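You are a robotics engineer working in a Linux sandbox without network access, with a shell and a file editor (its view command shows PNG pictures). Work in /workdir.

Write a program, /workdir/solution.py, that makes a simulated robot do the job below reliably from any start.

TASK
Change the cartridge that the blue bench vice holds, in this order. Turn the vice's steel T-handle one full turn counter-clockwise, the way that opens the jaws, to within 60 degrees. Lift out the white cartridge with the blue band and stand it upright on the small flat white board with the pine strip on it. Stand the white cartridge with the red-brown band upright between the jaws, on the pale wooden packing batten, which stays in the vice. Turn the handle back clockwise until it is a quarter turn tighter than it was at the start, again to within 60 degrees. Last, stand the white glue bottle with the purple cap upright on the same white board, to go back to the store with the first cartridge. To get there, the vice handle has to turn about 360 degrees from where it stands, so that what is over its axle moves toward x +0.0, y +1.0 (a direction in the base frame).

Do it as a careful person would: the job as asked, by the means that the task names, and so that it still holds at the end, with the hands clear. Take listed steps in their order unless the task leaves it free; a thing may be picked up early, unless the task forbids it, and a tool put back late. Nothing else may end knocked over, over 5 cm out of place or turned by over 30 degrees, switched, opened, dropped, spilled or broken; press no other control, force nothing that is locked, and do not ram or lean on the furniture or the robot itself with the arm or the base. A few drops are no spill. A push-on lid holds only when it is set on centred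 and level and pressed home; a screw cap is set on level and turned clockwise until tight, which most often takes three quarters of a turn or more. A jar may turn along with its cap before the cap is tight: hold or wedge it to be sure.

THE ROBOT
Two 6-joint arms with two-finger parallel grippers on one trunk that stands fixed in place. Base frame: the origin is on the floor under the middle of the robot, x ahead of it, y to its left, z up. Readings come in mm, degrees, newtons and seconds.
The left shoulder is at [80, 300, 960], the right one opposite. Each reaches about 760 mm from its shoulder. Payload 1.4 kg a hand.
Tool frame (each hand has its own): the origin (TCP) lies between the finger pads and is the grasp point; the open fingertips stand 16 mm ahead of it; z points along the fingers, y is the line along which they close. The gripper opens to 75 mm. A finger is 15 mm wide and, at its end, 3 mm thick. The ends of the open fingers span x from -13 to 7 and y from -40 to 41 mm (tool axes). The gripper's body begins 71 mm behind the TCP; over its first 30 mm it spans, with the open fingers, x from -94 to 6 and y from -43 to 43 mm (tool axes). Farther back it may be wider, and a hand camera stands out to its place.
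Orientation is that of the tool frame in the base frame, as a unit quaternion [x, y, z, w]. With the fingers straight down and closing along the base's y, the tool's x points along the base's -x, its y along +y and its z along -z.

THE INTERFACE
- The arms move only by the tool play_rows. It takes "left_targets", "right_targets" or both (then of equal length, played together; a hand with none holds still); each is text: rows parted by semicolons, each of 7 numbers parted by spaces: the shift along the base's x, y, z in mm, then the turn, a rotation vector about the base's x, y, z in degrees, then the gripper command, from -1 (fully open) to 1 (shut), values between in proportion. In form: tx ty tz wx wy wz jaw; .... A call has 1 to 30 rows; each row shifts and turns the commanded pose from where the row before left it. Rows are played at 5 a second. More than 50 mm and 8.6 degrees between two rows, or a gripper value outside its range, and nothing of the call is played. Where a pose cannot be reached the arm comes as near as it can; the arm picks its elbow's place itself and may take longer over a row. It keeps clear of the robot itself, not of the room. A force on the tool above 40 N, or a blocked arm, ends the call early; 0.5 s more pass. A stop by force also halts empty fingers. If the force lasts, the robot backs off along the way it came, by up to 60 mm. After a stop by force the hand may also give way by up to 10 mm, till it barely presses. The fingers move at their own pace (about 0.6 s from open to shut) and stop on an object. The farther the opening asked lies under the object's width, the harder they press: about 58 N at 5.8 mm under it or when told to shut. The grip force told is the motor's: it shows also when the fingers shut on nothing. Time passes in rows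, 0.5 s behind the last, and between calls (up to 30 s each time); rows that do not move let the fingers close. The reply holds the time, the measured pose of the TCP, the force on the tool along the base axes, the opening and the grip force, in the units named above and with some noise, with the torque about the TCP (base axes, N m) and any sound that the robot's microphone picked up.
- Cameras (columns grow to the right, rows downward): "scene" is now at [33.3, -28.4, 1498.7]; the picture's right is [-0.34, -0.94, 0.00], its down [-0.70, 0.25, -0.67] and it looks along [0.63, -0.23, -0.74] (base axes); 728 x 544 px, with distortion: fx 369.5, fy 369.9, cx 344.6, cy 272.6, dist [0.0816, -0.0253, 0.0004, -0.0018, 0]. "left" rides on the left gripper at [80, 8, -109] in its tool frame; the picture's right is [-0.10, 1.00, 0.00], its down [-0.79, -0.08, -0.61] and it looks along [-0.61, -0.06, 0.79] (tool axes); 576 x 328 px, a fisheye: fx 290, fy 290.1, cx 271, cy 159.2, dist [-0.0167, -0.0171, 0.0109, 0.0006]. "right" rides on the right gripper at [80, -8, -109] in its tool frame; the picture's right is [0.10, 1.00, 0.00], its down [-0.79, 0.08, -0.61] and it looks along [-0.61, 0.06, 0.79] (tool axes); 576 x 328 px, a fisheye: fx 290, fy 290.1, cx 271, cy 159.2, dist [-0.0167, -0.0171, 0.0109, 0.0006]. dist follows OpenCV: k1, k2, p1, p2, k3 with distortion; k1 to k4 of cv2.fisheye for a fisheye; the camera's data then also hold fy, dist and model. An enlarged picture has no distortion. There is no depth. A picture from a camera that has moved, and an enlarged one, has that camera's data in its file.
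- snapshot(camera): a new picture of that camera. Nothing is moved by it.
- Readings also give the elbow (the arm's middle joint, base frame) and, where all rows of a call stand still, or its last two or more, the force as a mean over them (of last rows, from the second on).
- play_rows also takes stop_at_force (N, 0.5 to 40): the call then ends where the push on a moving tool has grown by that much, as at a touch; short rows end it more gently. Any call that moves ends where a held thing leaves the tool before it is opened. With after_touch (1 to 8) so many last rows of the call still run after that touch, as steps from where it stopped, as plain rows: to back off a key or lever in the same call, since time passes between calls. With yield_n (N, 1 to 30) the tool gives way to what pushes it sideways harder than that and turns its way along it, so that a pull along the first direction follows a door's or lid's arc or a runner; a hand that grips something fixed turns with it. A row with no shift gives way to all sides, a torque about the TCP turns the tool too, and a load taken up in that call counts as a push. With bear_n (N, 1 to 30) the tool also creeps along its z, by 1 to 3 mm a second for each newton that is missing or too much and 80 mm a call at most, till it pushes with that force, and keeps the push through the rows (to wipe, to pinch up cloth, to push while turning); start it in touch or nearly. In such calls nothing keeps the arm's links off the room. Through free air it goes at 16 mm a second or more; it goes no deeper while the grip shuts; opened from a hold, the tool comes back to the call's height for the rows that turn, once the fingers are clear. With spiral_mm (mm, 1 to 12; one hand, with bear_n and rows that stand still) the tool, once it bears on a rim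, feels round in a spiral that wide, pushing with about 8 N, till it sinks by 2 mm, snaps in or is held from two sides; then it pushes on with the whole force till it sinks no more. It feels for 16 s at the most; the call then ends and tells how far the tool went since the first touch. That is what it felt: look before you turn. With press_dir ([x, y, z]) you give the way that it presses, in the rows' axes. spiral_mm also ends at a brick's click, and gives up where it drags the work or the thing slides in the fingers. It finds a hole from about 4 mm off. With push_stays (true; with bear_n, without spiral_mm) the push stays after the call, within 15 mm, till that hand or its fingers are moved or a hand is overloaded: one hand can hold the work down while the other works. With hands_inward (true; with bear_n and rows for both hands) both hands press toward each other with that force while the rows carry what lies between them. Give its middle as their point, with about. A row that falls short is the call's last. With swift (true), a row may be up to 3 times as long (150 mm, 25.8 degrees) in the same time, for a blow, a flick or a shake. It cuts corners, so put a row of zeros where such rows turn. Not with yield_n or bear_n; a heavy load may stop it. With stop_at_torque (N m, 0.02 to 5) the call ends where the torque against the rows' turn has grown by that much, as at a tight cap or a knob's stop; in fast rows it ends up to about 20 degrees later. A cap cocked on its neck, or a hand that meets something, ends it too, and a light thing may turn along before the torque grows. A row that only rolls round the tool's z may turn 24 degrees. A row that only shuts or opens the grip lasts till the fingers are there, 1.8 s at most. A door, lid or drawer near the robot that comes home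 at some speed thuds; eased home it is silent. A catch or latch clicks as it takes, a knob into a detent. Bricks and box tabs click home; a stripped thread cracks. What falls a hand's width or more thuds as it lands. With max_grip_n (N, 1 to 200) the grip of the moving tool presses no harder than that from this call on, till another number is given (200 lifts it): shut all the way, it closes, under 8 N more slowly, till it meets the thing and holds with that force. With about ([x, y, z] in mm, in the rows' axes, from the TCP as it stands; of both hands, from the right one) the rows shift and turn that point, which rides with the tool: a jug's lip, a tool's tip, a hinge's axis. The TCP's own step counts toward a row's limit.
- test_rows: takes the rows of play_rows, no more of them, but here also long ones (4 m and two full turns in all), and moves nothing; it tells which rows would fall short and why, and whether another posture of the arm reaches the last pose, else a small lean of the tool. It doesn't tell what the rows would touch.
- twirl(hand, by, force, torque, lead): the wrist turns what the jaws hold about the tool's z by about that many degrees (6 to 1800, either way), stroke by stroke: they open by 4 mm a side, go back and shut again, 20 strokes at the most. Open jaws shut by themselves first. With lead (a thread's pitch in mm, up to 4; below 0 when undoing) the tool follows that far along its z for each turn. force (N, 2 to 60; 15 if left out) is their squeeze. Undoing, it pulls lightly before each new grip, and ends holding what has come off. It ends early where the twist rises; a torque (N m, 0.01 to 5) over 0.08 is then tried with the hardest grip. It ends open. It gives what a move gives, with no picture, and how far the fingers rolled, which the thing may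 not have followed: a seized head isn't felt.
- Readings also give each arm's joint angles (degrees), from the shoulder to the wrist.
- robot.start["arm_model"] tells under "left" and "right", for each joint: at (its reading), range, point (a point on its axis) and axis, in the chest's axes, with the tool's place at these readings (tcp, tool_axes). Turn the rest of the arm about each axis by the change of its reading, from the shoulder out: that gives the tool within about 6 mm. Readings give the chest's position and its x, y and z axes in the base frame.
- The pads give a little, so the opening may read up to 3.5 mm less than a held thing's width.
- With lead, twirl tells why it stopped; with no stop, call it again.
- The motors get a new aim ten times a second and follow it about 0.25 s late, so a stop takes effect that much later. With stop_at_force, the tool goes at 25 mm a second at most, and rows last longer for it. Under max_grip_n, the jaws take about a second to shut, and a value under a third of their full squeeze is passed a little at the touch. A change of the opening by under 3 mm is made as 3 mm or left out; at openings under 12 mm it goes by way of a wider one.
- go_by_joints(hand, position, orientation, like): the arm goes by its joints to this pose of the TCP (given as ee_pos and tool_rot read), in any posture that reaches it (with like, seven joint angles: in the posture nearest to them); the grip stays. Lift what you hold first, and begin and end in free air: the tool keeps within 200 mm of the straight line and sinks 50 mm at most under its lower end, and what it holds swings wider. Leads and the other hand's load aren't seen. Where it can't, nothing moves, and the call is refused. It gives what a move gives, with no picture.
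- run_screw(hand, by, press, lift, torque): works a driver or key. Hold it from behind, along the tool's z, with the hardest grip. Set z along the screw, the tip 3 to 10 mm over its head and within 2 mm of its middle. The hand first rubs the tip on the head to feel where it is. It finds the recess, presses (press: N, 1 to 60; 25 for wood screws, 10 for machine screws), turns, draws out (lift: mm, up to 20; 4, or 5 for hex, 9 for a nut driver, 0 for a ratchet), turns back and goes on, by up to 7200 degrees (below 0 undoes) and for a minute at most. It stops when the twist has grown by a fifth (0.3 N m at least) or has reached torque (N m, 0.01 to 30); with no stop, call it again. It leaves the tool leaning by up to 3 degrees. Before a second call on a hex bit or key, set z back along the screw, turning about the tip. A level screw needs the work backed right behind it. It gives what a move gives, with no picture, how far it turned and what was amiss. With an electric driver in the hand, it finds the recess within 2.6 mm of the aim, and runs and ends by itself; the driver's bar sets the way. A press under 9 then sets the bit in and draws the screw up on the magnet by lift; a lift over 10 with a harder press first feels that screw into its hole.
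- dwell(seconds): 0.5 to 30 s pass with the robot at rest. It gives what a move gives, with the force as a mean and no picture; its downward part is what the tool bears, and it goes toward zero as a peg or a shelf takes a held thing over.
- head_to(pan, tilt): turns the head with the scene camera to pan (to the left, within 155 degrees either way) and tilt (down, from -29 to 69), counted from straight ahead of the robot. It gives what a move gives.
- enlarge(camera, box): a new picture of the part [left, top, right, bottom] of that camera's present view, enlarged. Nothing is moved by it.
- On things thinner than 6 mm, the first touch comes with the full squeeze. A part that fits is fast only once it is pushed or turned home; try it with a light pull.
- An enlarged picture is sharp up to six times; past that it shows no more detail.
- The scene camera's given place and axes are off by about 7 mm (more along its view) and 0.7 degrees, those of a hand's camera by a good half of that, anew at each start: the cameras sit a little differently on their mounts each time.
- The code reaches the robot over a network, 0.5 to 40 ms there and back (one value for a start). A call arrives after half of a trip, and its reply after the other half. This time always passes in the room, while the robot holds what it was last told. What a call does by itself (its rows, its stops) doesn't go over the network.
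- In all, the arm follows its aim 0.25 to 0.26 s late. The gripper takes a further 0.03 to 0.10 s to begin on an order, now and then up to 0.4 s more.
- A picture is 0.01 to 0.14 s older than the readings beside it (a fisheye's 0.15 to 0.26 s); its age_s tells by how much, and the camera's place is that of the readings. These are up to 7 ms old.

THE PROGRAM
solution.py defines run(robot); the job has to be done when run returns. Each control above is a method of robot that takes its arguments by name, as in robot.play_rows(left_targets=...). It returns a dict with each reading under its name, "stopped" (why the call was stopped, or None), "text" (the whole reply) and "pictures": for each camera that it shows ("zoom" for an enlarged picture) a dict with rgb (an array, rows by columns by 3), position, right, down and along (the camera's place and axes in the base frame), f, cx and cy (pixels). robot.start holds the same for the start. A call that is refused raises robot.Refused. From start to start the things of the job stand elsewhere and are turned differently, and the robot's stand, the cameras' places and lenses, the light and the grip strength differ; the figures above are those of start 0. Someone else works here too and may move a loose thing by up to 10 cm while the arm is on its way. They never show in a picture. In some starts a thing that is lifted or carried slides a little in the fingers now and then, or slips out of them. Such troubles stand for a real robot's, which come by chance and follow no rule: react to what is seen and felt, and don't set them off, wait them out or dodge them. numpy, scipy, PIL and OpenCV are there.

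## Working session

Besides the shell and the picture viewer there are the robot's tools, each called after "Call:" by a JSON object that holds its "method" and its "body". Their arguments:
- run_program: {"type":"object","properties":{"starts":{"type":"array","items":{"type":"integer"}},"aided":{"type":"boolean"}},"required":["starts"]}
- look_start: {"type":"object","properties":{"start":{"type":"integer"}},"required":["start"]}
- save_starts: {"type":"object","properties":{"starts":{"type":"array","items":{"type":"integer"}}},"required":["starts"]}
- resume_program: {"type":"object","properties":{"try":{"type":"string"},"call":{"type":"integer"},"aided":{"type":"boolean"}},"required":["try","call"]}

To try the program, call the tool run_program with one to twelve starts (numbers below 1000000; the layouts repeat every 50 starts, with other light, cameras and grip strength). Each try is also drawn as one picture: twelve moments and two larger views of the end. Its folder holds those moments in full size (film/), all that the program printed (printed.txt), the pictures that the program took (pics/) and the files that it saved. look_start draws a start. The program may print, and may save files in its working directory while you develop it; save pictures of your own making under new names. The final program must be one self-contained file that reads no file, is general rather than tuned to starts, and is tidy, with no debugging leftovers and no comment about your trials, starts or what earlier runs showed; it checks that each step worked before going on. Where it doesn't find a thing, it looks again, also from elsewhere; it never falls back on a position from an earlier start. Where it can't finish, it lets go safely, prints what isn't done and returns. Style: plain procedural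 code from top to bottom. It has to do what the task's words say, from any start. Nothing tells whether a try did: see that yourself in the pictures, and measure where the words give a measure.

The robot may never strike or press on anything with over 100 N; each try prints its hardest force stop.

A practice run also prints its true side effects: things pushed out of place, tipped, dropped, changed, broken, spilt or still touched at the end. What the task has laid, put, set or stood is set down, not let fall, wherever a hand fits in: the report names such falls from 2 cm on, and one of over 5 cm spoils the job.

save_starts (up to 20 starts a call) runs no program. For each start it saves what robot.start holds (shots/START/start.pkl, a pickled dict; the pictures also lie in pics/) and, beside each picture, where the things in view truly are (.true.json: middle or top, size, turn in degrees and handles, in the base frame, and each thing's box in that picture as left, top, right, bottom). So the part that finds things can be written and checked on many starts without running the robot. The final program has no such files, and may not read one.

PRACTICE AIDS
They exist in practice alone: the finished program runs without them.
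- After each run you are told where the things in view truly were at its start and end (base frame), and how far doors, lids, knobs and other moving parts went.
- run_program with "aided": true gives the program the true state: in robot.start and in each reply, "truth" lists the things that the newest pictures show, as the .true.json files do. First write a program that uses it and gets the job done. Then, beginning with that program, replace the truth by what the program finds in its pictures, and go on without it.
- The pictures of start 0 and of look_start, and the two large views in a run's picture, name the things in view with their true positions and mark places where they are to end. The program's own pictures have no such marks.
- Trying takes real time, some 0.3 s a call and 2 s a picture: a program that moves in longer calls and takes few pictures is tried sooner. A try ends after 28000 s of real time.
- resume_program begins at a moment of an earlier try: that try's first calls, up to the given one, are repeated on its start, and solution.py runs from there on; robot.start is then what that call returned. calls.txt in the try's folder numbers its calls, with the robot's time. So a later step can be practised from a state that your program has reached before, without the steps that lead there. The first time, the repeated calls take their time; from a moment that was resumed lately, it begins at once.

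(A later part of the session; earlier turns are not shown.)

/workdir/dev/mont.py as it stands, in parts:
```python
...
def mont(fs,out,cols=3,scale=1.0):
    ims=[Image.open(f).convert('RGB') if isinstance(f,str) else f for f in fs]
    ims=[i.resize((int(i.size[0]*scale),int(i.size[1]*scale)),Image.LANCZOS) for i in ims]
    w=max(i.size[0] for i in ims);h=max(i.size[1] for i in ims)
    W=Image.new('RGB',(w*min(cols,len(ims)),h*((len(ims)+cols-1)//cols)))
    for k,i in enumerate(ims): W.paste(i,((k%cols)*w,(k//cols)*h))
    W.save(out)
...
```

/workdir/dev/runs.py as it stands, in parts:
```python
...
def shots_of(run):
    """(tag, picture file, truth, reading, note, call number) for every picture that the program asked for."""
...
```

```bash
cd /workdir && cat parts/80_steps.py dev/e5.py dev/truthjob.py dev/build.sh dev/lib.py dev/runs.py dev/cam.py dev/base.py dev/mont.py
```

```text
# ---------------------------------------------------------------- the steps

def park(job, hand):
    travel(job, hand, PARKED[hand], obstacles(job, hand))


def stroke(job, hand, rot, start, end):
    """Pinches the knob at one angle and cranks it toward another."""
    back = -KNOB_BACK_OFF * rot[:, 2]
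    tcp = knob_at(job["vice"], start) - rot @ KNOB_PINCH
    job["jaw"][hand] = KNOB_OPENING
    travel(job, hand, solve_joints(hand, tcp + back, rot), obstacles(job, hand))
    settle_at(job, hand, tcp + back, rot, 5.0)
    thought = job["handle"]
    offset = see_handle(job, hand)
    if offset is None or abs(job["handle"] - thought) > 12:
        return
    start += job["handle"] - thought
    tcp = knob_at(job["vice"], start) + offset - rot @ KNOB_PINCH
    move_to(job, hand, tcp + 0.7 * back, rot)
    if not move_to(job, hand, tcp, rot):
        settle_at(job, hand, tcp, rot, 3.0)
        if 14 < set_jaws(job, hand, 0.0) < 24:
            job["handle"] += crank(job, hand, start, end) - start
        set_jaws(job, hand, KNOB_OPENING)
    move_to(job, hand, pose(job, hand)[0] + back, rot)


def turn_handle(job, target):
    """Turns the handle to an angle that counts from its start, the way that opens the jaws."""
    busy = None
    for _ in range(16):
        if abs(target - job["handle"]) < 20:
            if busy is None:
                return
            park(job, busy)
            busy = None
            see_vice(job)
            continue
        hand, rot, start, end = plan_stroke(job, target - job["handle"])
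        if busy not in (None, hand):
            park(job, busy)
        busy = hand
        print('stroke',hand,rot[:,2],start,end) #DEBUG
        stroke(job, hand, rot, start, end)
    raise Trouble("the handle doesn't get to its angle")


def take(job, name, option):
    """Grips a standing thing; returns the hold, or None if the thing wasn't there."""
    hand, (yaw, slope), size = option["hand"], option["take"], LOOSE[name]
    hold, out = planned_hold(name, option["pitch"]), way_out(yaw, slope)
    tcp, rot = holding_pose(hold, job["foot"][name], yaw)
    job["jaw"][hand] = FULL_OPENING
    travel(job, hand, solve_joints(hand, tcp + out, rot), obstacles(job, hand))
    settle_at(job, hand, tcp + out, rot, 5.0)
    foot = see_standing(job, hand, name, job["foot"][name])
    if foot is None:
        return None
    tcp = holding_pose(hold, foot, yaw)[0]
    move_to(job, hand, tcp + 0.7 * out, rot)
    move_to(job, hand, tcp, rot)
    foot = see_standing(job, hand, name, foot)
    if foot is not None:
        settle_at(job, hand, *holding_pose(hold, foot, yaw), 3.0)
        if abs(set_jaws(job, hand, 0.0) - size["width"]) < 5:
            tcp, rot = pose(job, hand)
            foot = np.append(foot[:2], job["foot"][name][2])
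            return rot.T @ (foot - tcp) * [1, 0, 1], turn(2, -yaw) @ rot
        set_jaws(job, hand, FULL_OPENING)
    move_to(job, hand, pose(job, hand)[0] + out, rot)
    return None


def bring(job, hand, hold, foot, yaw, speed=SLOW, within=3.0):
    """Takes a held thing straight to a place; tells by how much it is still off."""
    tcp, rot = holding_pose(hold, foot, yaw)
    move_to(job, hand, tcp, rot, speed)
    settle_at(job, hand, tcp, rot, within)
    return held_foot(job, hand, hold) - foot


def held_foot(job, hand, hold):
    tcp, rot = pose(job, hand)
    return tcp + rot @ hold[0]


def lower_until_standing(job, hand, name):
    """Lets the weight of the held thing down on what lies under it; tells whether it came to stand."""
    point, force = job["push"][hand]
    for _ in range(6):
        q, height = joints(job, hand), pose(job, hand)[0][2]
        step = -0.6 * LOOSE[name]["weight"] * UP
        free_fall = height - link_frames(hand, q + joint_lead(hand, q, point, step))[3][0][2]
        force = force + step
        follow(job, hand, [np.array([q] * 6)], (4.0, 1.0), force)
        print('   lower',round(free_fall,1),round(height-pose(job,hand)[0][2],1),force[2].round(1)) #DEBUG
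        if force[2] < 0 and height - pose(job, hand)[0][2] < 0.4 * free_fall:
            return True
    return False


def carry(job, name, option, hold):
    """Lifts the gripped thing, takes it to its goal and lets go of it there."""
    hand, size, (yaw, slope) = option["hand"], LOOSE[name], option["put"]
    start = np.append(lift_feet(job["foot"][name])[-1], option["take"][0])
    seen = see_hold(job, hand, name, hold)
    job["push"][hand] = (hold[0] + size["middle"] * hold[1].T @ UP, np.zeros(3))
    tcp, rot = pose(job, hand)
    move_to(job, hand, tcp + 3 * UP, rot, SLOW, size["weight"] * UP)
    bring(job, hand, hold, start[:3], start[3], CALM, 6.0)
    see_hold(job, hand, name, hold)
    feet = goal_feet(job, name, option["spot"])
    legs = carry_route(hand, name, hold, start, np.append(feet[-1], yaw), obstacles(job, hand, (name,)))
    if legs is None:
        raise Trouble(f"no clear way for the {TITLE[name]}")
    follow(job, hand, legs, CALM)
    bring(job, hand, hold, feet[-1], yaw)
    if opening(job, hand) < size["width"] - 8:
        raise Trouble("lost it")
    see_hold(job, hand, name, hold)
    feet = feet - see_hover(job, hand, name, hold)
    for foot in feet[:0:-1]:
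        off = bring(job, hand, hold, foot, yaw)
        print('   way off',off) #DEBUG
    off = bring(job, hand, hold, feet[0] + 6 * UP, yaw)
    print('   down off',off) #DEBUG
    lower_until_standing(job, hand, name)
    print('   stands off',held_foot(job, hand, hold)-feet[0]) #DEBUG
    job["push"][hand] = (np.zeros(3), np.zeros(3))
    set_jaws(job, hand, FULL_OPENING)
    job["foot"][name] = goal_feet(job, name, option["spot"])[0]
    move_to(job, hand, pose(job, hand)[0] + way_out(yaw, slope), holding_pose(hold, feet[0], yaw)[1])


def in_place(job, name):
    """Whether a thing was last seen standing where the job wants it."""
    frame, height, reach = (job["vice"], BATTEN_TOP, (12, 60)) if name == "red" else (job["board"], BOARD_TOP, (85, 135))
    at = (job["foot"][name] - frame[0]) @ frame[1]
    return abs(at[2] - height) < 5 and np.all(np.abs(at[:2]) < reach)


def move_thing(job, name):
    for _ in range(5):
        if in_place(job, name):
            return
        option = choose_option(job, name)
        print(name,option) #DEBUG
        hold = take(job, name, option)
        if hold is not None:
            carry(job, name, option, hold)
        park(job, option["hand"])
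        see_things(job)
    raise Trouble(f"the {TITLE[name]} doesn't get to its place")


def clear_arms(job):
    """Takes both arms out of the camera's way, high over whatever is on the bench."""
    bench = [("box", np.array([900.0, 0.0, 550.0]), np.eye(3), np.array([650.0, 900.0, 550.0]))]
    for hand in SIDE:
        rise_clear(job, hand)
        travel(job, hand, PARKED[hand], bench)

import pickle,time
LOG=[]
_act=act
def act(job,control,**k):
    r=_act(job,control,**k)
    LOG.append((control,k,{a:b for a,b in r.items() if a!='pictures'},job.get('tag'),dict(job.get('note',{}))))
    if r.get('stopped'): print('STOP',len(LOG),r['stopped'])
    if 'sound' in r.get('text','').lower() or 'thud' in r.get('text',''): print('SOUND',len(LOG),[l for l in r['text'].split('\n') if 'sound' in l.lower() or 'thud' in l])
    for x in r.get('truth') or []:
        old=job.setdefault('truth',{}).get(x['name'])
        if old and 'centre' in x and np.abs(np.array(old['centre'])-x['centre']).max()>4 and x['name']!=job.get('moving') and 'vice' not in x['name']: print('JUMP',len(LOG),x['name'],old['centre'],x['centre'],x.get('tilt'),[pose(job,h)[0] for h in SIDE])
        job['truth'][x['name']]=x
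    return r
def run(robot):
    np.set_printoptions(precision=1,suppress=True,linewidth=200)
    job=dict(robot=robot,reading=robot.start,jaw={'left':75.,'right':75.},push={h:(np.zeros(3),np.zeros(3)) for h in SIDE})
    job['crank force']=7.
    try:
        clear_arms(job)
        snap(job,'scene','first');fill_from_truth(job,job['truth'])
        see_vice(job);see_things(job)
        turn_handle(job,360)
        see_things(job)
        move_thing(job,'blue');move_thing(job,'red')
        turn_handle(job,-90)
        see_things(job)
        move_thing(job,'bottle')
    except Trouble as e:
        print('TROUBLE',e);see_things(job)
    finally: pickle.dump(LOG,open('log.pkl','wb'))
def snap(job,cam,tag):
    job['tag']=tag;act(job,'snapshot',camera=cam);job['tag']=None
def face(job,P):
    d=P-[30,0,1495];act(job,'head_to',pan=float(heading(d)),tilt=float(np.degrees(np.arctan2(-d[2],np.hypot(d[0],d[1])))));return np.linalg.norm(d)
def zoom(job,P,w,tag):
    pic=job['robot'].start['pictures']['scene']
    w=w/face(job,P)*pic['f'];c=(pic['cx'],pic['cy']);job['tag']=tag
    act(job,'enlarge',camera='scene',box=[int(c[0]-w),int(c[1]-w*.75),int(c[0]+w),int(c[1]+w*.75)]);job['tag']=None
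def true_foot(job,name):
    t=job['truth'][NAMES[name]];return np.array([*t['centre'][:2],t['foot_top_z'][0]])
def see_vice(job):
    zoom(job,job['vice'][0]+job['vice'][1]@[-80,0,810],220,'vice')
    t=720-job['truth']['vice handle']['now'];print('handle thought',job['handle'],'true',t);job['handle']=t
def see_things(job):
    job['moving']=None
    face(job,job['vice'][0]+job['vice'][1]@[100,200,900]);snap(job,'scene','wide')
    if not job.get('board seen',0)%2: zoom(job,job['board'][0]+877*UP,260,'board')
    job['board seen']=job.get('board seen',0)+1
    job['board']=(np.array([*job['truth']['cleated board']['centre'][:2],0.]),turn(2,job['truth']['cleated board']['yaw']-90))
    for n in NAMES:
        f=true_foot(job,n)
        if np.abs(f-job['foot'][n]).max()>1 or job['board seen']==1:
            print('  sees',n,f-job['foot'][n],job['truth'][NAMES[n]]['tilt']);zoom(job,f+110*UP,190,n+' stands')
        job['foot'][n]=f
        if job['truth'][NAMES[n]]['tilt']>20 and not job.get('down'): job['down']=1;raise Trouble('lies')
def see_handle(job,hand):
    snap(job,hand,'handle look')
    t=720-job['truth']['vice handle']['now'];print(' handle thought',round(job['handle']),'true',round(t));job['handle']=t
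    return -4*t/360*job['vice'][1][:,0]
def see_standing(job,hand,name,foot):
    job['note']=dict(name=name,foot=foot);snap(job,hand,name+' near')
    f=true_foot(job,name)
    return f if np.linalg.norm(f-foot)<25 else None
def see_hold(job,hand,name,hold):
    job['moving']=NAMES[name];job['note']=dict(name=name,hold=hold);snap(job,hand,name+' held')
    t=job['truth'][NAMES[name]];tcp,rot=pose(job,hand)
    print('  true-pred',t['centre']-(tcp+rot@(hold[0]+LOOSE[name]['height']/2*hold[1].T@UP)),'tilt',t['tilt'],'w',opening(job,hand))
def see_hover(job,hand,name,hold):
    job['note']=dict(name=name,hold=hold,hand=hand)
    zoom(job,held_foot(job,hand,hold),240,name+' hover')
    return np.zeros(3)
NAMES={'blue':'silicone cartridge','red':'adhesive cartridge','bottle':'glue bottle'}
def fill_from_truth(job,T):
    u=np.array(T['vice handle']['axis']);B=turn(2,heading(u));O=np.array(T['vice handle']['pivot'])+153*B[:,0];O[2]=0
    job['vice']=(O,B);job['board']=(np.array([*T['cleated board']['centre'][:2],0.]),B);job['handle']=0.
    job['foot']={n:np.array([*T[m]['centre'][:2],T[m]['foot_top_z'][0]]) for n,m in NAMES.items()}
#!/bin/sh
cd /workdir; cat parts/[1-8]*.py dev/truthjob.py $1 > solution.py; python3 -c "import ast;ast.parse(open('solution.py').read())"
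import sys,json,pickle,glob,os
from PIL import Image
sys.path.insert(0,'/workdir/dev')
from mont import mont
for f in sorted(glob.glob('/workdir/parts/[1-8]*.py')): exec(compile(open(f).read(),f,'exec'))
np.set_printoptions(precision=1,suppress=True,linewidth=180)
def load(f):
    p=json.load(open(f.replace('.png','.json')))
    for k in ('position','right','down','along','dist'):
        if k in p: p[k]=np.array(p[k])
    p['rgb']=np.array(Image.open(f).convert('RGB'));return p
def up(rgb,s): return cv2.resize(rgb,None,fx=s,fy=s,interpolation=cv2.INTER_CUBIC)
def jac(hand,q):
    T,R=link_frames(hand,q)[3];J=np.zeros((6,6))
    for i in range(6):
        d=np.zeros(6);d[i]=0.01;T2,R2=link_frames(hand,q+d)[3]
        J[:3,i]=(T2-T)/np.radians(.01)/1000;J[3:,i]=spin_between(R,R2)/.01
    return J
from lib import *
exec(open('/workdir/dev/truthjob.py').read())
def shots_of(run):
    """(tag, picture file, truth, reading, note, call number) for every picture that the program asked for."""
    L=pickle.load(open(run+'/log.pkl','rb'));fs=sorted(f for f in glob.glob(run+'/pics/*.png') if not os.path.basename(f).startswith('000'))
    fs.sort(key=lambda f:int(os.path.basename(f).split('_')[0]))
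    T={};out=[];rd=None;k=0
    for i,e in enumerate(L):
        c,a,r,t=e[:4]
        T={**T,**{x['name']:x for x in r.get('truth') or []}}
        if 'time_s' in r and 'left_ee_pos' in r: rd=r
        if c in('snapshot','enlarge'):
            out.append((t,fs[k],T,rd,e[4] if len(e)>4 else {},i+1));k+=1
    assert k==len(fs),(k,len(fs))
    return out
def project(pic,P):
    d=np.asarray(P,float)-pic['position']
    x,y,z=d@pic['right'],d@pic['down'],d@pic['along']
    k=pic.get('dist')
    if pic.get('model')=='fisheye':
        r=np.maximum(np.hypot(x,y),1e-9);t=np.arctan2(r,z);t2=t*t
        s=t*(1+t2*(k[0]+t2*(k[1]+t2*(k[2]+t2*k[3]))))/r
        a,b=x*s,y*s
    else:
        z=np.maximum(z,1e-6);a,b=x/z,y/z
        if k is not None and len(k):
            r2=a*a+b*b;s=1+r2*(k[0]+r2*(k[1]+r2*k[4]))
            a,b=a*s+2*k[2]*a*b+k[3]*(r2+2*a*a),b*s+k[2]*(r2+2*b*b)+2*k[3]*a*b
    return np.stack([pic['f']*a+pic['cx'],pic.get('fy',pic['f'])*b+pic['cy']],-1)
def ray(pic,px):
    px=np.asarray(px,float)
    a0=(px[...,0]-pic['cx'])/pic['f'];b0=(px[...,1]-pic['cy'])/pic.get('fy',pic['f'])
    k=pic.get('dist');a,b,c=a0,b0,np.ones_like(a0)
    if pic.get('model')=='fisheye':
        r=np.maximum(np.hypot(a0,b0),1e-9);t=r
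        for _ in range(8):
            t2=t*t;t=r/(1+t2*(k[0]+t2*(k[1]+t2*(k[2]+t2*k[3]))))
        a,b,c=a0*np.sin(t)/r,b0*np.sin(t)/r,np.cos(t)
    elif k is not None and len(k):
        for _ in range(12):
            r2=a*a+b*b;s=1+r2*(k[0]+r2*(k[1]+r2*k[4]))
            a,b=(a0-2*k[2]*a*b-k[3]*(r2+2*a*a))/s,(b0-k[2]*(r2+2*b*b)-2*k[3]*a*b)/s
    d=a[...,None]*pic['right']+b[...,None]*pic['down']+c[...,None]*pic['along']
    return d/np.linalg.norm(d,axis=-1,keepdims=True)
def on_level(pic,px,z):
    d=ray(pic,px)
    return pic['position']+d*((z-pic['position'][2])/d[...,2])[...,None]
import sys,json,pickle,glob,cv2
import numpy as np
from PIL import Image
sys.path.insert(0,'/workdir/dev')
exec(open('/workdir/dev/kin.py').read());exec(open('/workdir/dev/cam.py').read())
np.set_printoptions(precision=2,suppress=True,linewidth=160)
def load(f):
    p=json.load(open(f.replace('.png','.json')))
    for k in ('position','right','down','along','dist'):
        if k in p: p[k]=np.array(p[k])
    p['rgb']=np.array(Image.open(f).convert('RGB'));return p
def up(rgb,s): return cv2.resize(rgb,None,fx=s,fy=s,interpolation=cv2.INTER_CUBIC)
def line(im,pic,A,B,s=1,col=(255,255,0)):
    P=np.linspace(A,B,12);px=(project(pic,P)+.5)*s-.5
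    cv2.polylines(im,[np.round(px*8).astype(np.int32)],False,col,1,cv2.LINE_AA,3)
def box(im,pic,R,T,lo,hi,s=1,col=(255,255,0)):
    C=[T+R@[ (lo,hi)[i][0],(lo,hi)[j][1],(lo,hi)[k][2]] for i in (0,1) for j in (0,1) for k in (0,1)]
    for a in range(8):
        for b in (1,2,4):
            if not a&b: line(im,pic,C[a],C[a|b],s,col)
def cyl(im,pic,A,Bp,r,s=1,col=(255,255,0)):
    A=np.array(A,float);Bp=np.array(Bp,float);d=(Bp-A)/np.linalg.norm(Bp-A)
    e=np.cross(d,A-pic['position']);e/=np.linalg.norm(e);f=np.cross(d,e)
    for sg in (1,-1): line(im,pic,A+sg*r*e,Bp+sg*r*e,s,col)
    t=np.linspace(0,2*np.pi,40)[:,None]
    for C in (A,Bp):
        px=(project(pic,C+r*(np.cos(t)*e+np.sin(t)*f))+.5)*s-.5
        cv2.polylines(im,[np.round(px*8).astype(np.int32)],False,col,1,cv2.LINE_AA,3)
def vice(im,p,B,O,s=1):
    box(im,p,B,O,(24,-90,765),(38,90,860),s)
    box(im,p,B,O,(-54,-90,765),(-32,90,860),s)
    box(im,p,B,O,(-32,-90,793),(-23,90,860),s,(255,0,0))
    box(im,p,B,O,(-116,-81,752),(-98,81,802),s)
    box(im,p,B,O,(-22.5,-130,793),(22.5,130,823),s,(0,255,0))
    W=lambda *a:O+B@a
    cyl(im,p,W(-201,0,777),W(-171,0,777),15,s,(0,255,255))
    cyl(im,p,W(-171,0,777),W(-54,0,777),8,s,(0,255,255))
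    cyl(im,p,W(-186,0,697),W(-186,0,857),6,s,(0,255,255))
    for sg in (1,-1):
        cyl(im,p,W(-186,0,777+sg*76),W(-186,0,777+sg*84),11,s,(0,255,255))
        cyl(im,p,W(-98,sg*60,777),W(-54,sg*60,777),7,s,(0,255,255))
    cyl(im,p,W(1,20,823),W(1,20,1035),23,s,(255,0,255))
    cyl(im,p,W(1,20,975),W(1,20,1025),23,s,(255,0,255))
    cyl(im,p,W(1,20,1045),W(1,20,1058),7,s,(255,0,255))
    line(im,p,W(40,-360,860),W(40,500,860),s,(255,0,0))
import sys
from PIL import Image
def mont(fs,out,cols=3,scale=1.0):
    ims=[Image.open(f).convert('RGB') if isinstance(f,str) else f for f in fs]
    ims=[i.resize((int(i.size[0]*scale),int(i.size[1]*scale)),Image.LANCZOS) for i in ims]
    w=max(i.size[0] for i in ims);h=max(i.size[1] for i in ims)
    W=Image.new('RGB',(w*min(cols,len(ims)),h*((len(ims)+cols-1)//cols)))
    for k,i in enumerate(ims): W.paste(i,((k%cols)*w,(k//cols)*h))
    W.save(out)
if __name__=='__main__': mont(sys.argv[3:],'/workdir/v/a.png',int(sys.argv[1]),float(sys.argv[2]))
```

```bash
cd /workdir && ls runs && cat > dev/s1.py <<'E'
from runs import *
import sys
S=shots_of(sys.argv[1])
for s in S: print(s[0],os.path.basename(s[1]),s[5])
print(json.dumps(S[0][2],indent=0)[:200])
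for k,v in S[1][2].items(): print(k,v)
E
python3 dev/s1.py runs/009_start20 | cut -c1-420; cat start0/pics/000_scene.json; cat runs/009_start20/pics/00[23]*.json | head -c 1500
```

```text
002_start1
004_start4
005_start2
006_start2
007_start0
007_start4
008_start0
008_start20
008_start4
009_start1
009_start11
009_start13
009_start15
009_start2
009_start20
009_start23
009_start26
009_start28
009_start6
009_start7
009_start9
first 007_scene.png 5
vice 009_zoom.png 7
wide 011_scene.png 9
board 013_zoom.png 11
blue stands 015_zoom.png 13
red stands 017_zoom.png 15
bottle stands 020_zoom.png 17
handle look 024_right.png 20
handle look 043_right.png 36
handle look 056_right.png 46
handle look 082_right.png 67
handle look 101_right.png 83
handle look 118_right.png 97
handle look 142_right.png 118
handle look 144_right.png 120
handle look 162_right.png 136
vice 175_zoom.png 147
wide 177_scene.png 149
blue near 181_right.png 152
blue near 184_right.png 155
blue held 186_right.png 157
blue held 189_right.png 160
blue held 193_right.png 163
blue hover 195_zoom.png 165
wide 206_scene.png 175
board 208_zoom.png 177
red near 211_right.png 180
red near 215_right.png 183
red held 217_right.png 185
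red held 221_right.png 189
red held 224_right.png 192
red hover 227_zoom.png 194
wide 245_scene.png 211
red stands 247_zoom.png 213
handle look 250_right.png 216
handle look 266_right.png 231
handle look 279_right.png 243
handle look 294_right.png 257
handle look 314_right.png 275
handle look 328_right.png 288
handle look 341_right.png 301
vice 358_zoom.png 317
wide 361_scene.png 319
board 363_zoom.png 321
red stands 365_zoom.png 323
bottle near 369_right.png 327
bottle near 372_right.png 330
bottle held 374_right.png 332
bottle held 377_right.png 335
bottle held 381_right.png 338
bottle hover 383_zoom.png 340
wide 396_scene.png 353
bottle stands 398_zoom.png 355
{
"vice handle": {
"name": "vice handle",
"centre": [
201.0,
-510.0,
777.0
],
"handles": [
[
175.0,
-510.0,
825.0
]
],
"moves": "turns",
"axis": [
1.0,
0.0,
0.0
],
"pivot": [
208.0,
-510.0,
777.0
],
"
vice handle {'name': 'vice handle', 'centre': [201.0, -510.0, 777.0], 'handles': [[175.0, -510.0, 825.0]], 'moves': 'turns', 'axis': [1.0, 0.0, 0.0], 'pivot': [208.0, -510.0, 777.0], 'now': 720.0, 'shut_open': [0.0, 4900.0]}
silicone cartridge {'name': 'silicone cartridge', 'centre': [362.0, -490.0, 940.0], 'size': [46.0, 46.0, 235.0], 'yaw': 0.0, 'tilt': 0, 'foot_top_z': [823.0, 1058.0]}
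cleated board {'name': 'cleated board', 'centre': [570.0, -401.0, 868.0], 'size': [300.0, 200.0, 17.0], 'yaw': 90.0, 'tilt': 0, 'foot_top_z': [860.0, 877.0]}
adhesive cartridge {'name': 'adhesive cartridge', 'centre': [485.0, -54.0, 977.0], 'size': [46.0, 46.0, 235.0], 'yaw': 12.0, 'tilt': 0, 'foot_top_z': [860.0, 1095.0]}
pale batten {'name': 'pale batten', 'centre': [361.0, -510.0, 808.0], 'size': [45.0, 260.0, 30.0], 'yaw': 0.0, 'tilt': 0, 'foot_top_z': [793.0, 823.0]}
glue bottle {'name': 'glue bottle', 'centre': [599.0, -141.0, 947.0], 'size': [66.0, 42.0, 175.0], 'yaw': 99.0, 'tilt': 0, 'foot_top_z': [860.0, 1035.0]}
vice jaw {'name': 'vice jaw', 'centre': [322.0, -510.0, 813.0], 'moves': 'slides', 'axis': [1.0, 0.0, 0.0], 'now': 6.0, 'shut_open': [-2.0, 55.0]}
worktop end piece {'name': 'worktop end piece', 'centre': [620.0, -651.0, 914.0], 'size': [300.0, 200.0, 108.0], 'yaw': 0.0, 'tilt': 0, 'foot_top_z': [860.0, 968.0]}
pine cleat {'name': 'pine cleat', 'centre': [570.0, -401.0, 886.0], 'size': [220.0, 44.0, 18.0], 'yaw': 90.0, 'tilt': 0, 'foot_top_z': [877.0, 895.0]}
{"position": [33.3, -28.4, 1498.7], "right": [-0.3371, -0.9415, 0.0], "down": [-0.7002, 0.2507, -0.6685], "along": [0.6293, -0.2254, -0.7437], "f": 369.5, "cx": 344.6, "cy": 272.6, "fy": 369.9, "dist": [0.0816, -0.0253, 0.0004, -0.0018, 0], "model": "radial", "age_s": 0.048}cat: 'runs/009_start20/pics/00[23]*.json': No such file or directory
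```

```bash
cd /workdir && cat > dev/s2.py <<'E'
from runs import *
import sys
tag=sys.argv[1];k=int(sys.argv[2]);cols=int(sys.argv[3]);sc=float(sys.argv[4])
runs=sys.argv[5:] or sorted(glob.glob('runs/009_start*[0-9]'))
fs=[]
for r in runs:
    if not os.path.isdir(r): continue
    S=[s for s in shots_of(r) if s[0]==tag]
    if len(S)>k: fs.append(S[k][1])
mont(fs,'v/a.png',cols,sc)
E
python3 dev/s2.py first 0 3 0.8
```

```text
(no output)
```

View /workdir/v/a.png

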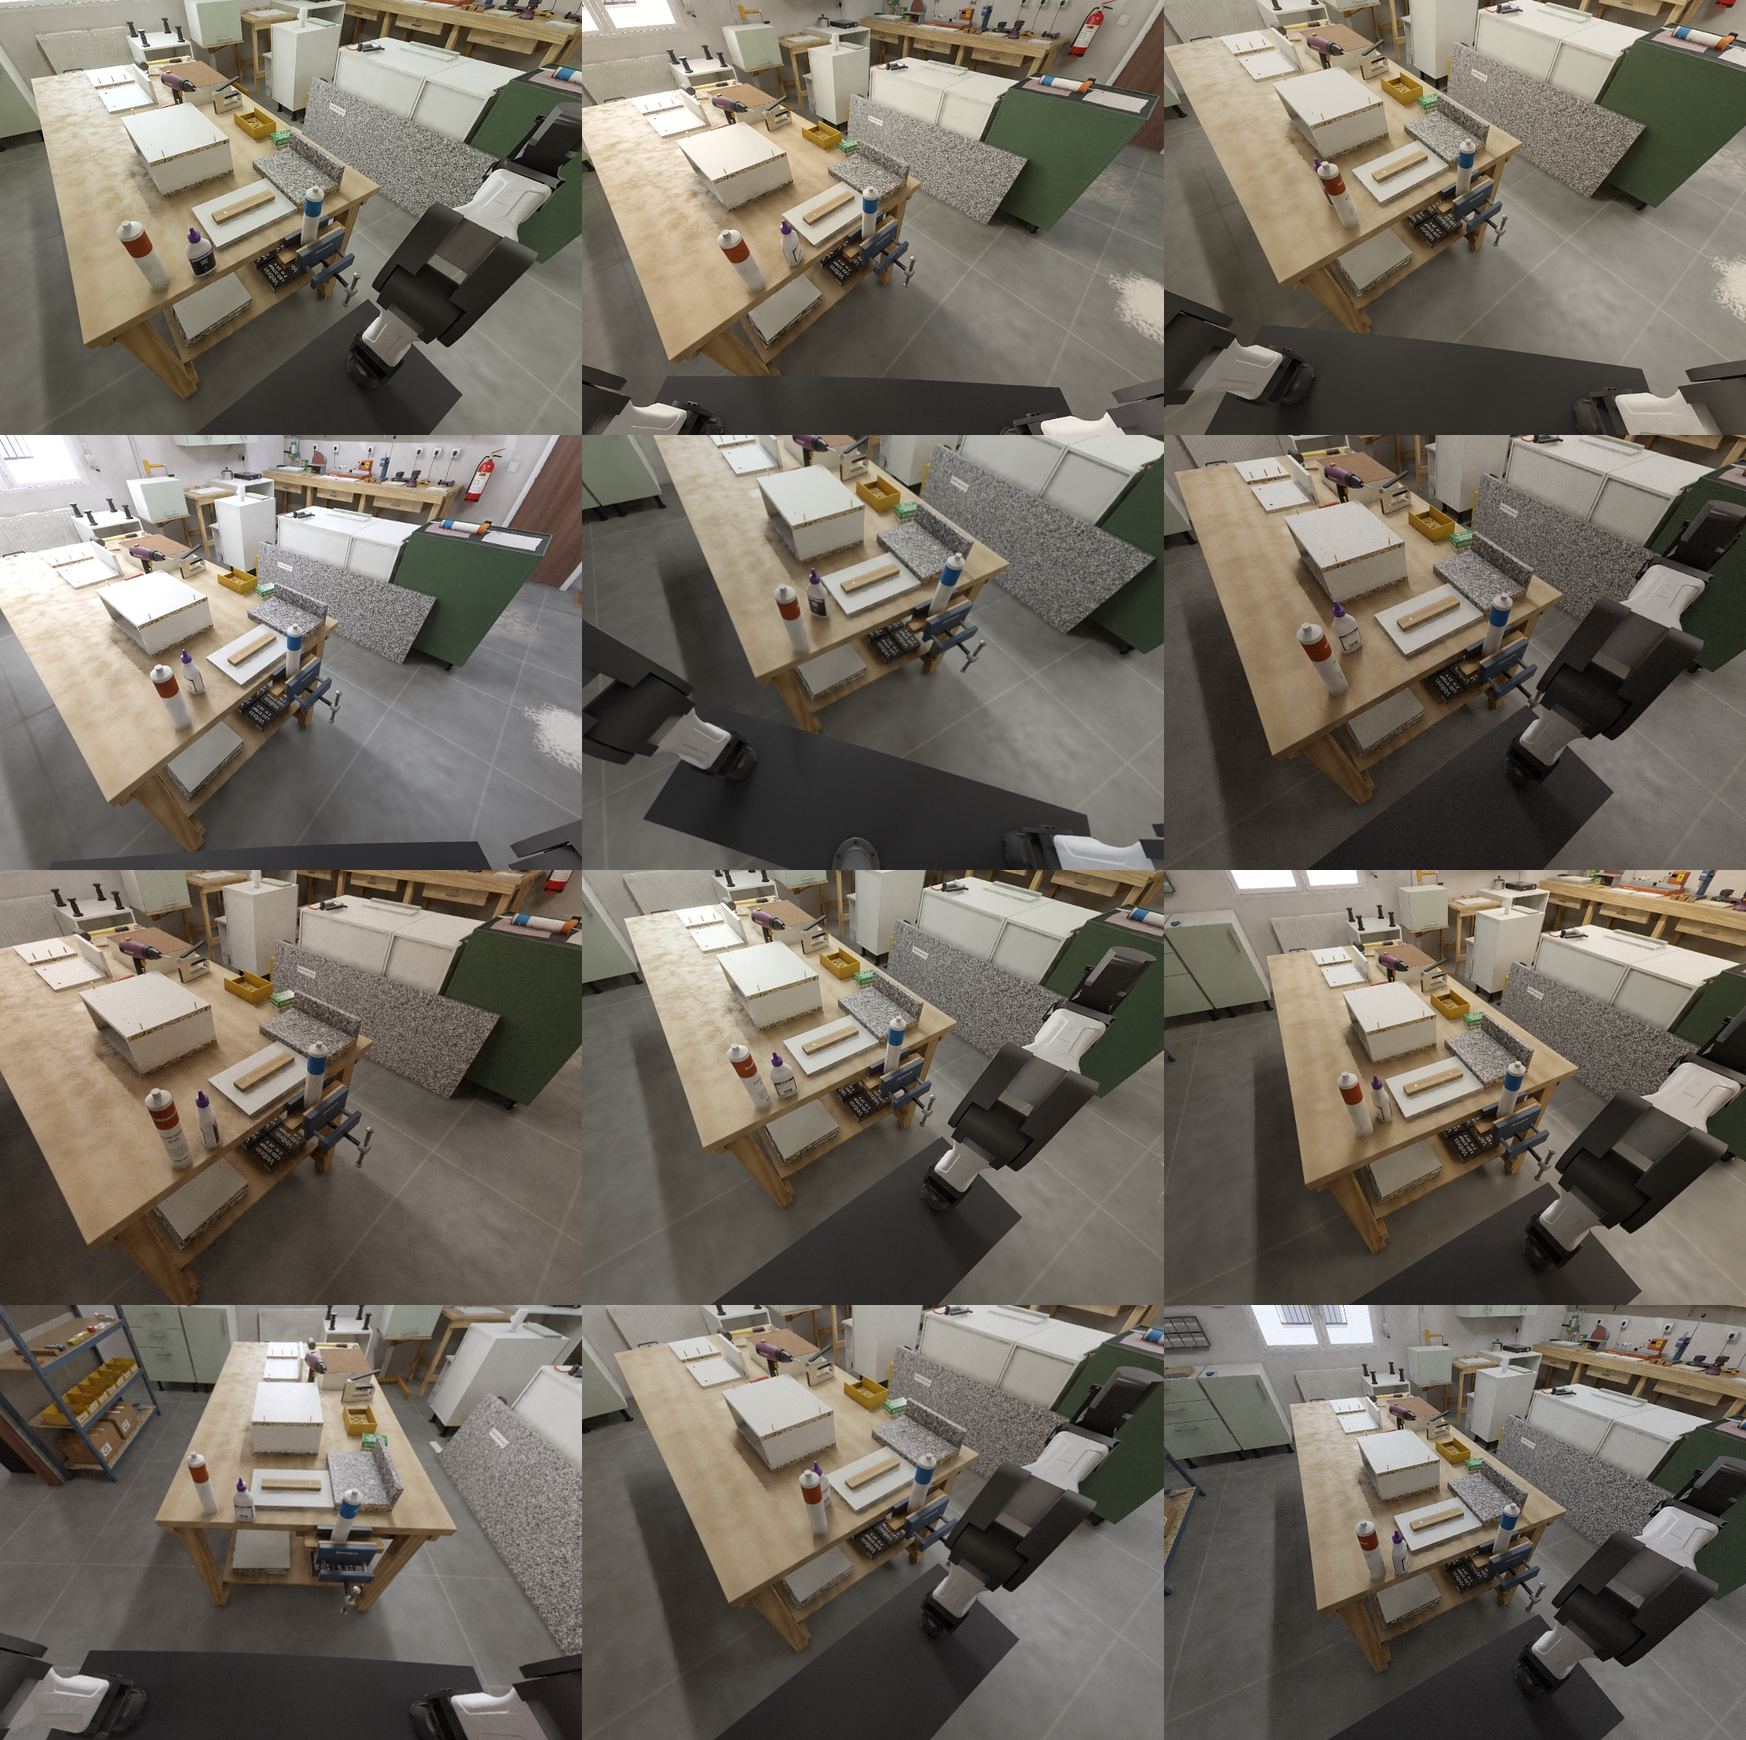

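```bash
cd /workdir && python3 dev/s2.py vice 0 3 0.8
```

```text
(no output)
```

View /workdir/v/a.png

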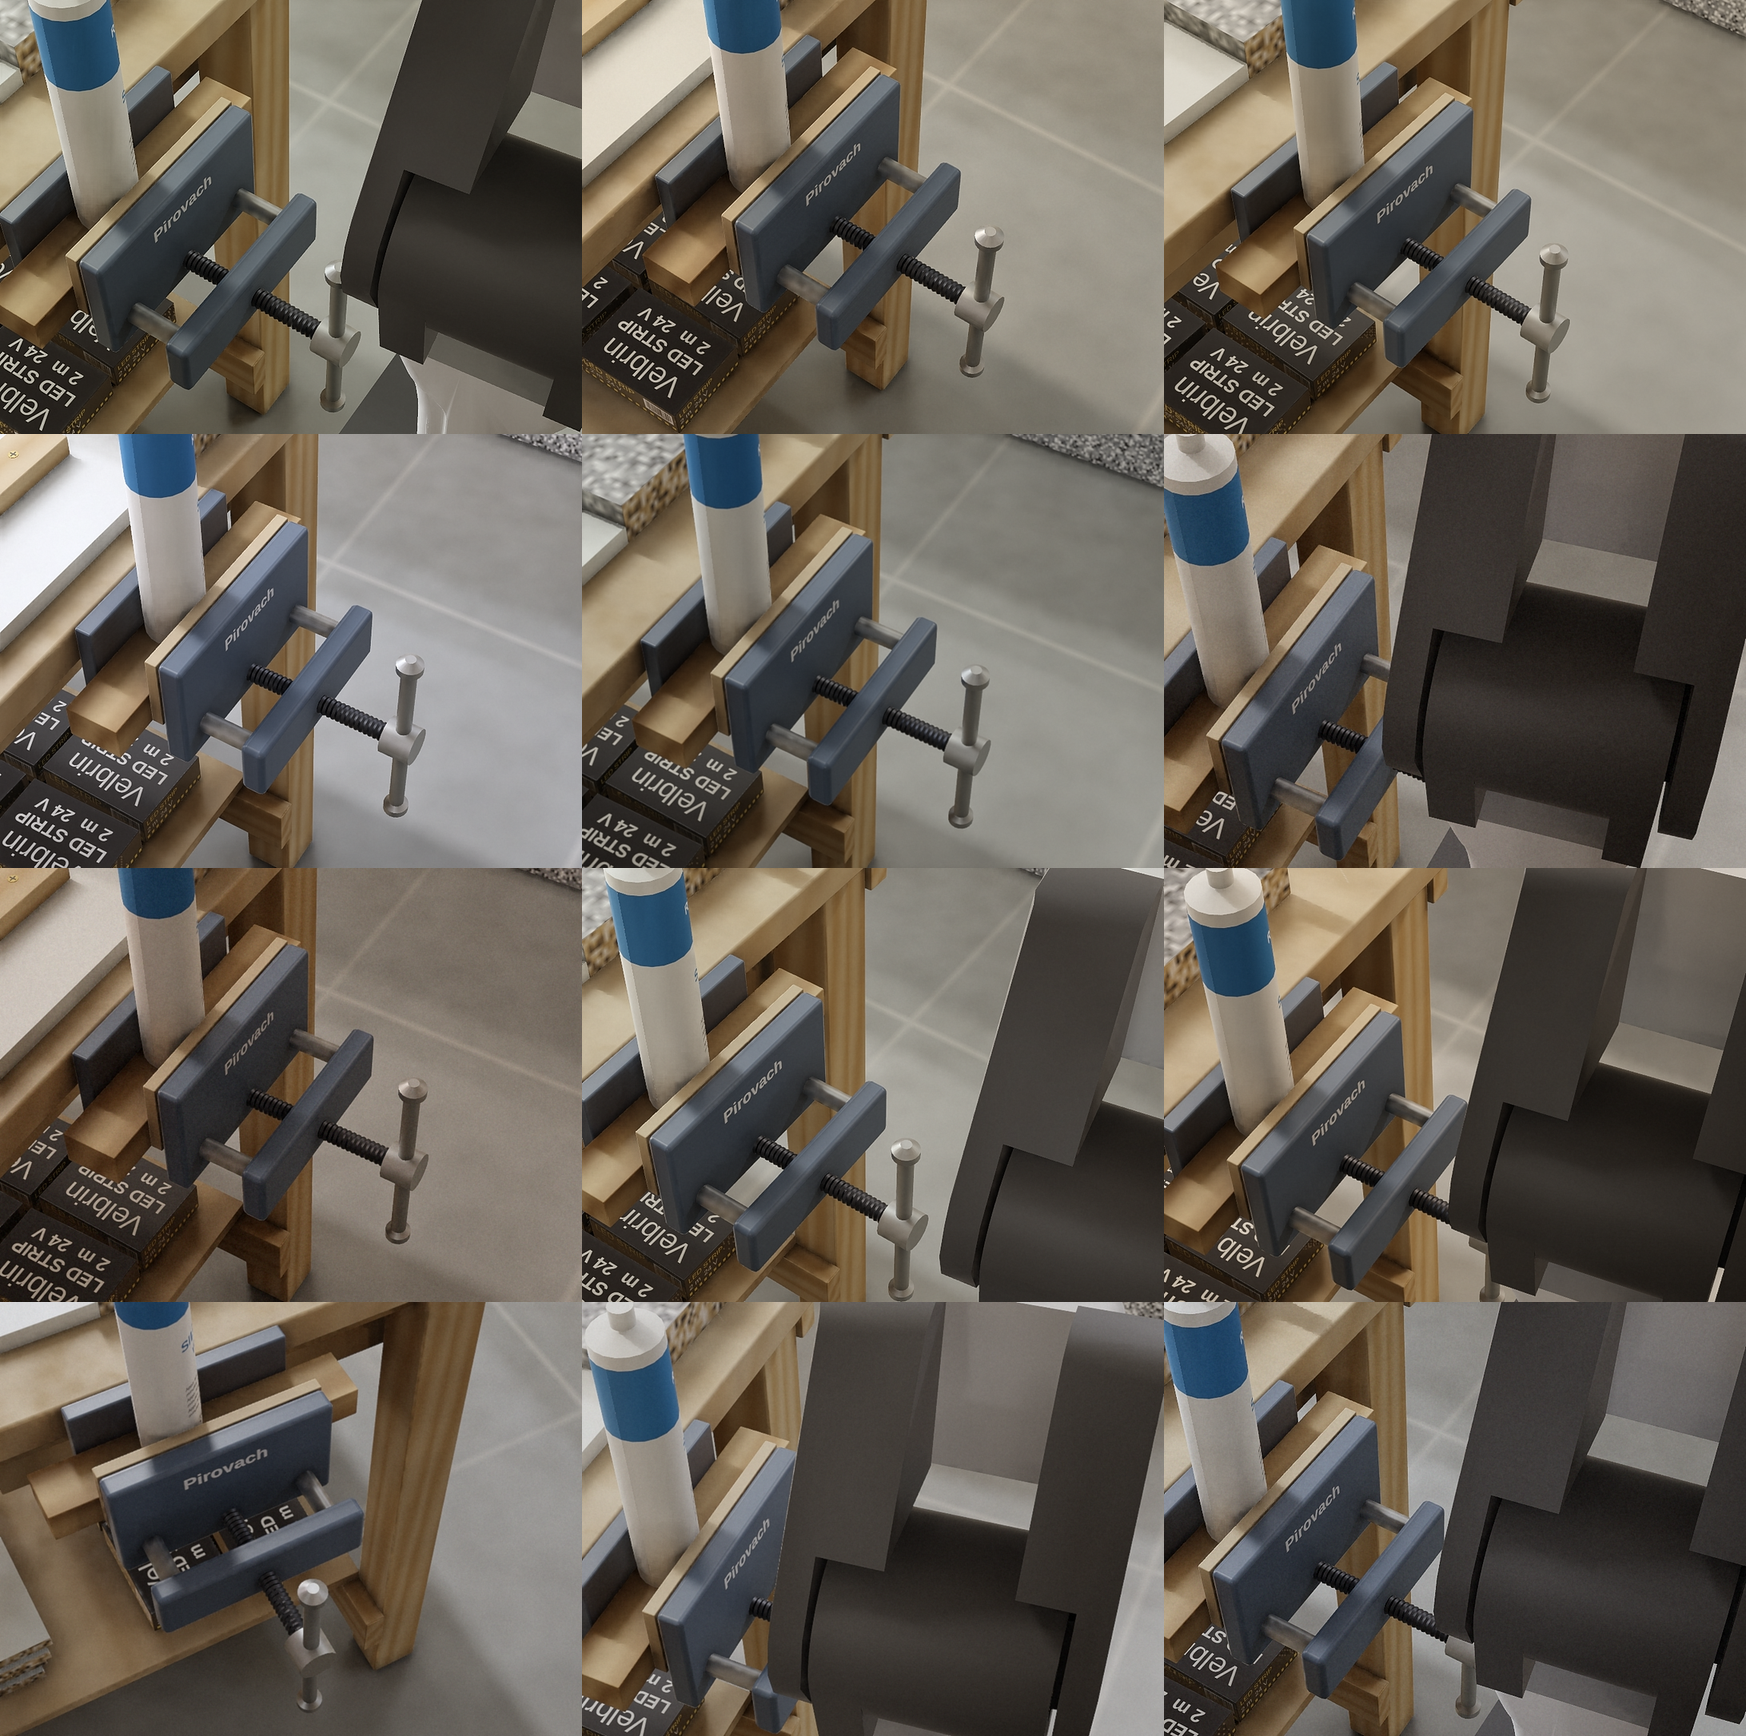

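```bash
cd /workdir && cat > dev/s3.py <<'E'
from runs import *
import sys,random
random.seed(int(sys.argv[1]))
tag=sys.argv[2];n=int(sys.argv[3]);cols=int(sys.argv[4]);sc=float(sys.argv[5])
runs=[r for r in (sys.argv[6:] or sorted(glob.glob('runs/009_start*[0-9]'))) if os.path.isdir(r)]
fs=[]
for r in runs: fs+=[s[1] for s in shots_of(r) if s[0]==tag]
print(len(fs));fs=random.sample(fs,min(n,len(fs)))
mont(fs,'v/a.png',cols,sc)
E
python3 dev/s3.py 1 'handle look' 15 3 1.0
```

```text
116
```

View /workdir/v/a.png

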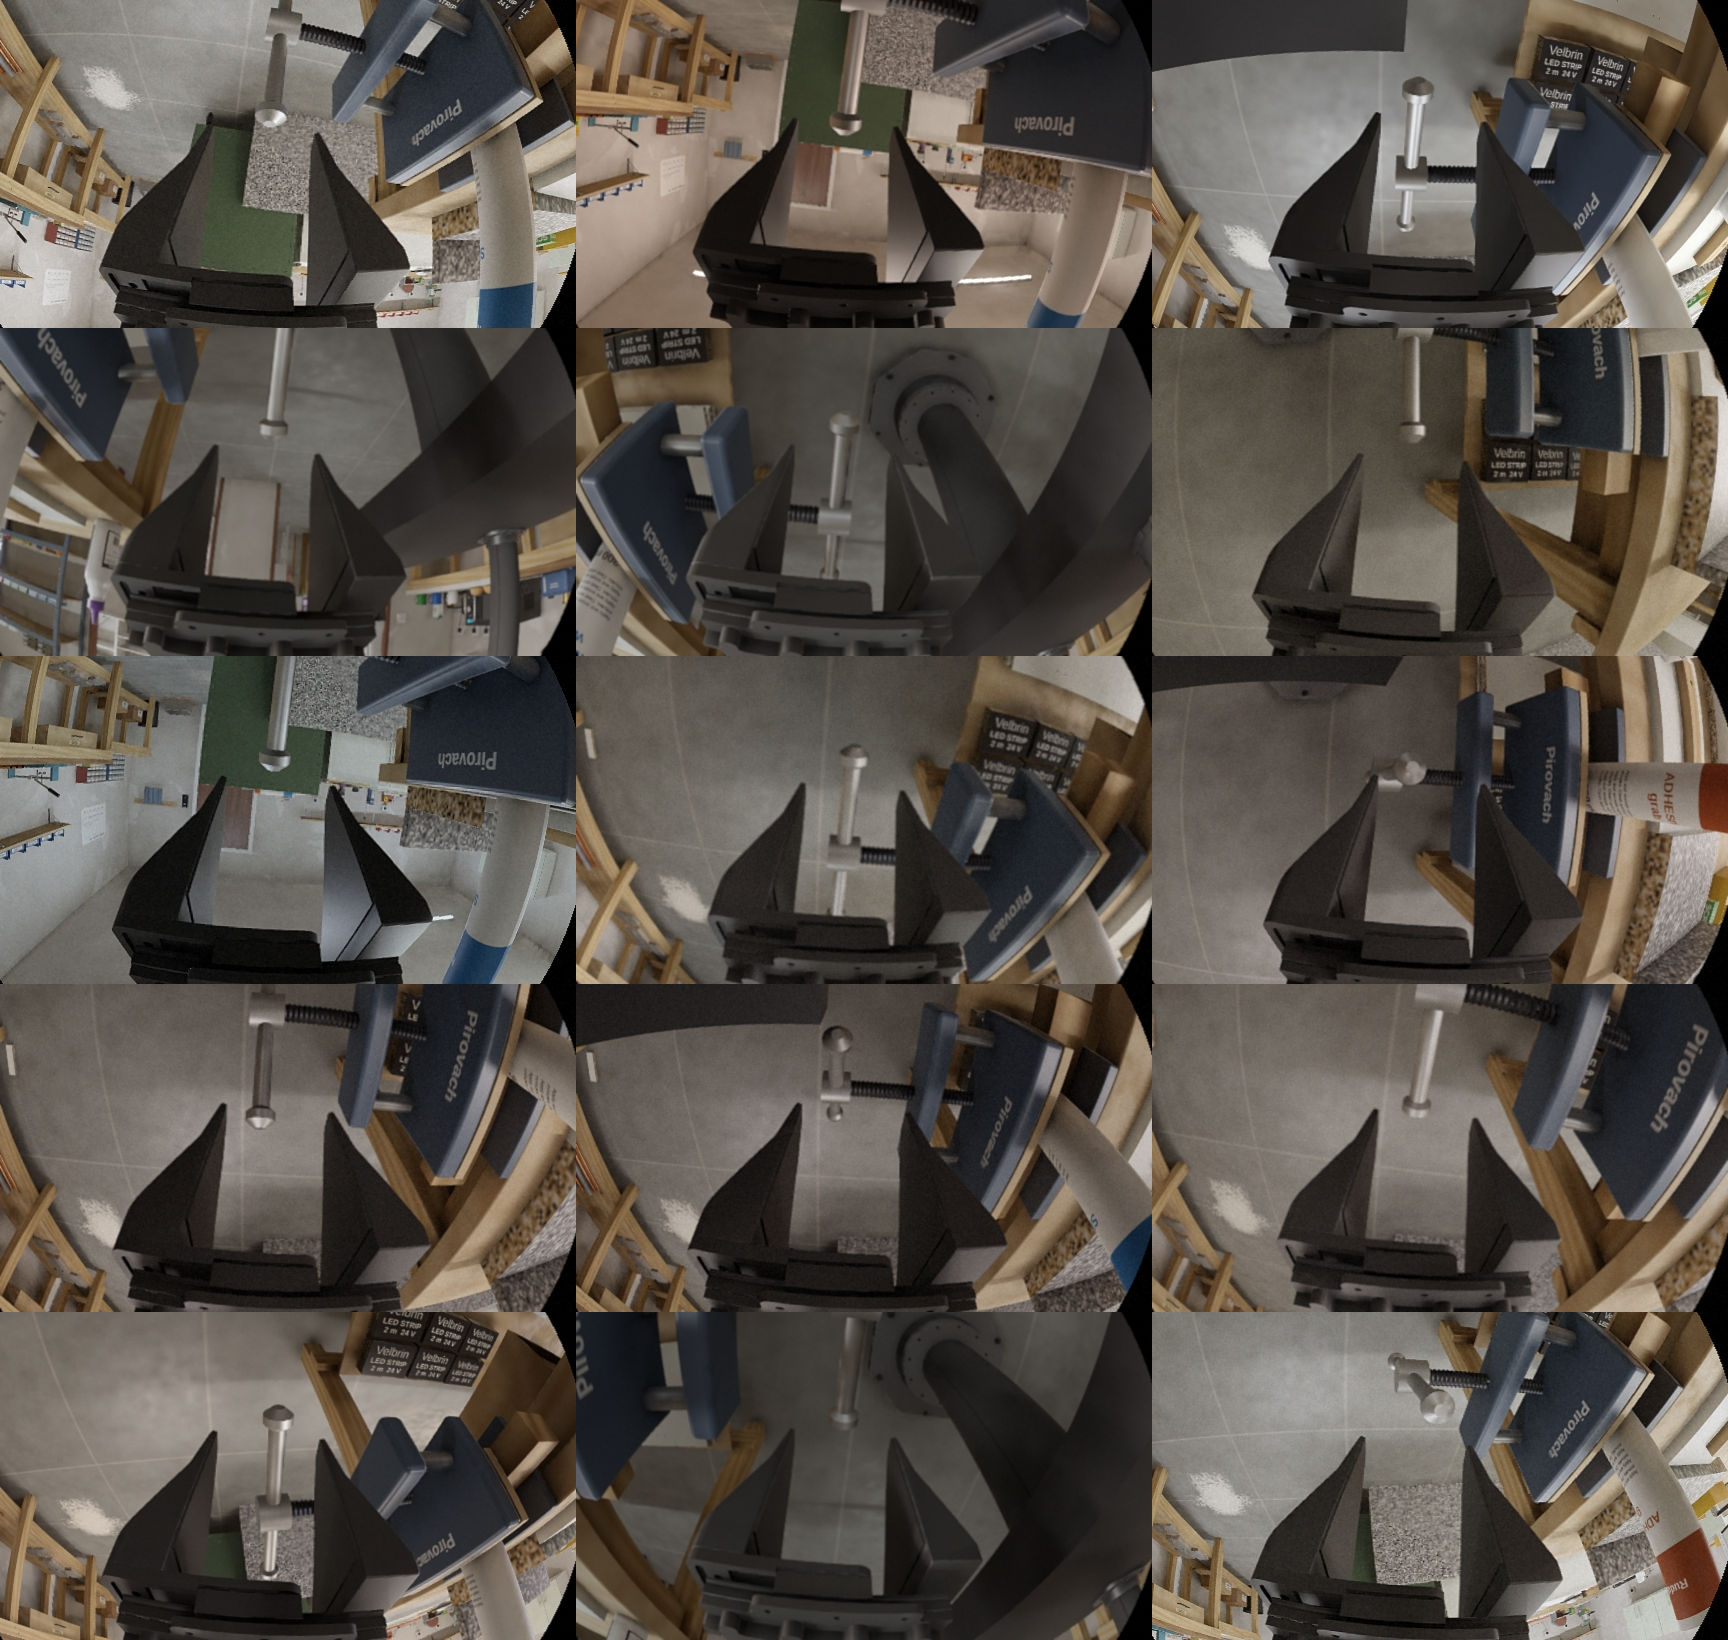

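```bash
cd /workdir && cat > dev/s4.py <<'E'
from runs import *
import sys
fs=[]
for r,names in (('runs/009_start1',['blue','red','bottle']),('runs/009_start23',['red','bottle'])):
    S=shots_of(r)
    for n in names:
        fs+=[s[1] for s in S if s[0]==n+' near'][:2]+[s[1] for s in S if s[0]==n+' held'][2:3]
mont(fs,'v/a.png',3,1.0)
fs=[]
for r in sorted(glob.glob('runs/009_start*[0-9]'))[:9]:
    if os.path.isdir(r): fs+=[s[1] for s in shots_of(r) if s[0]=='bottle stands'][:1]
mont(fs,'v/b.png',3,0.75)
E
python3 dev/s4.py
```

```text
(no output)
```

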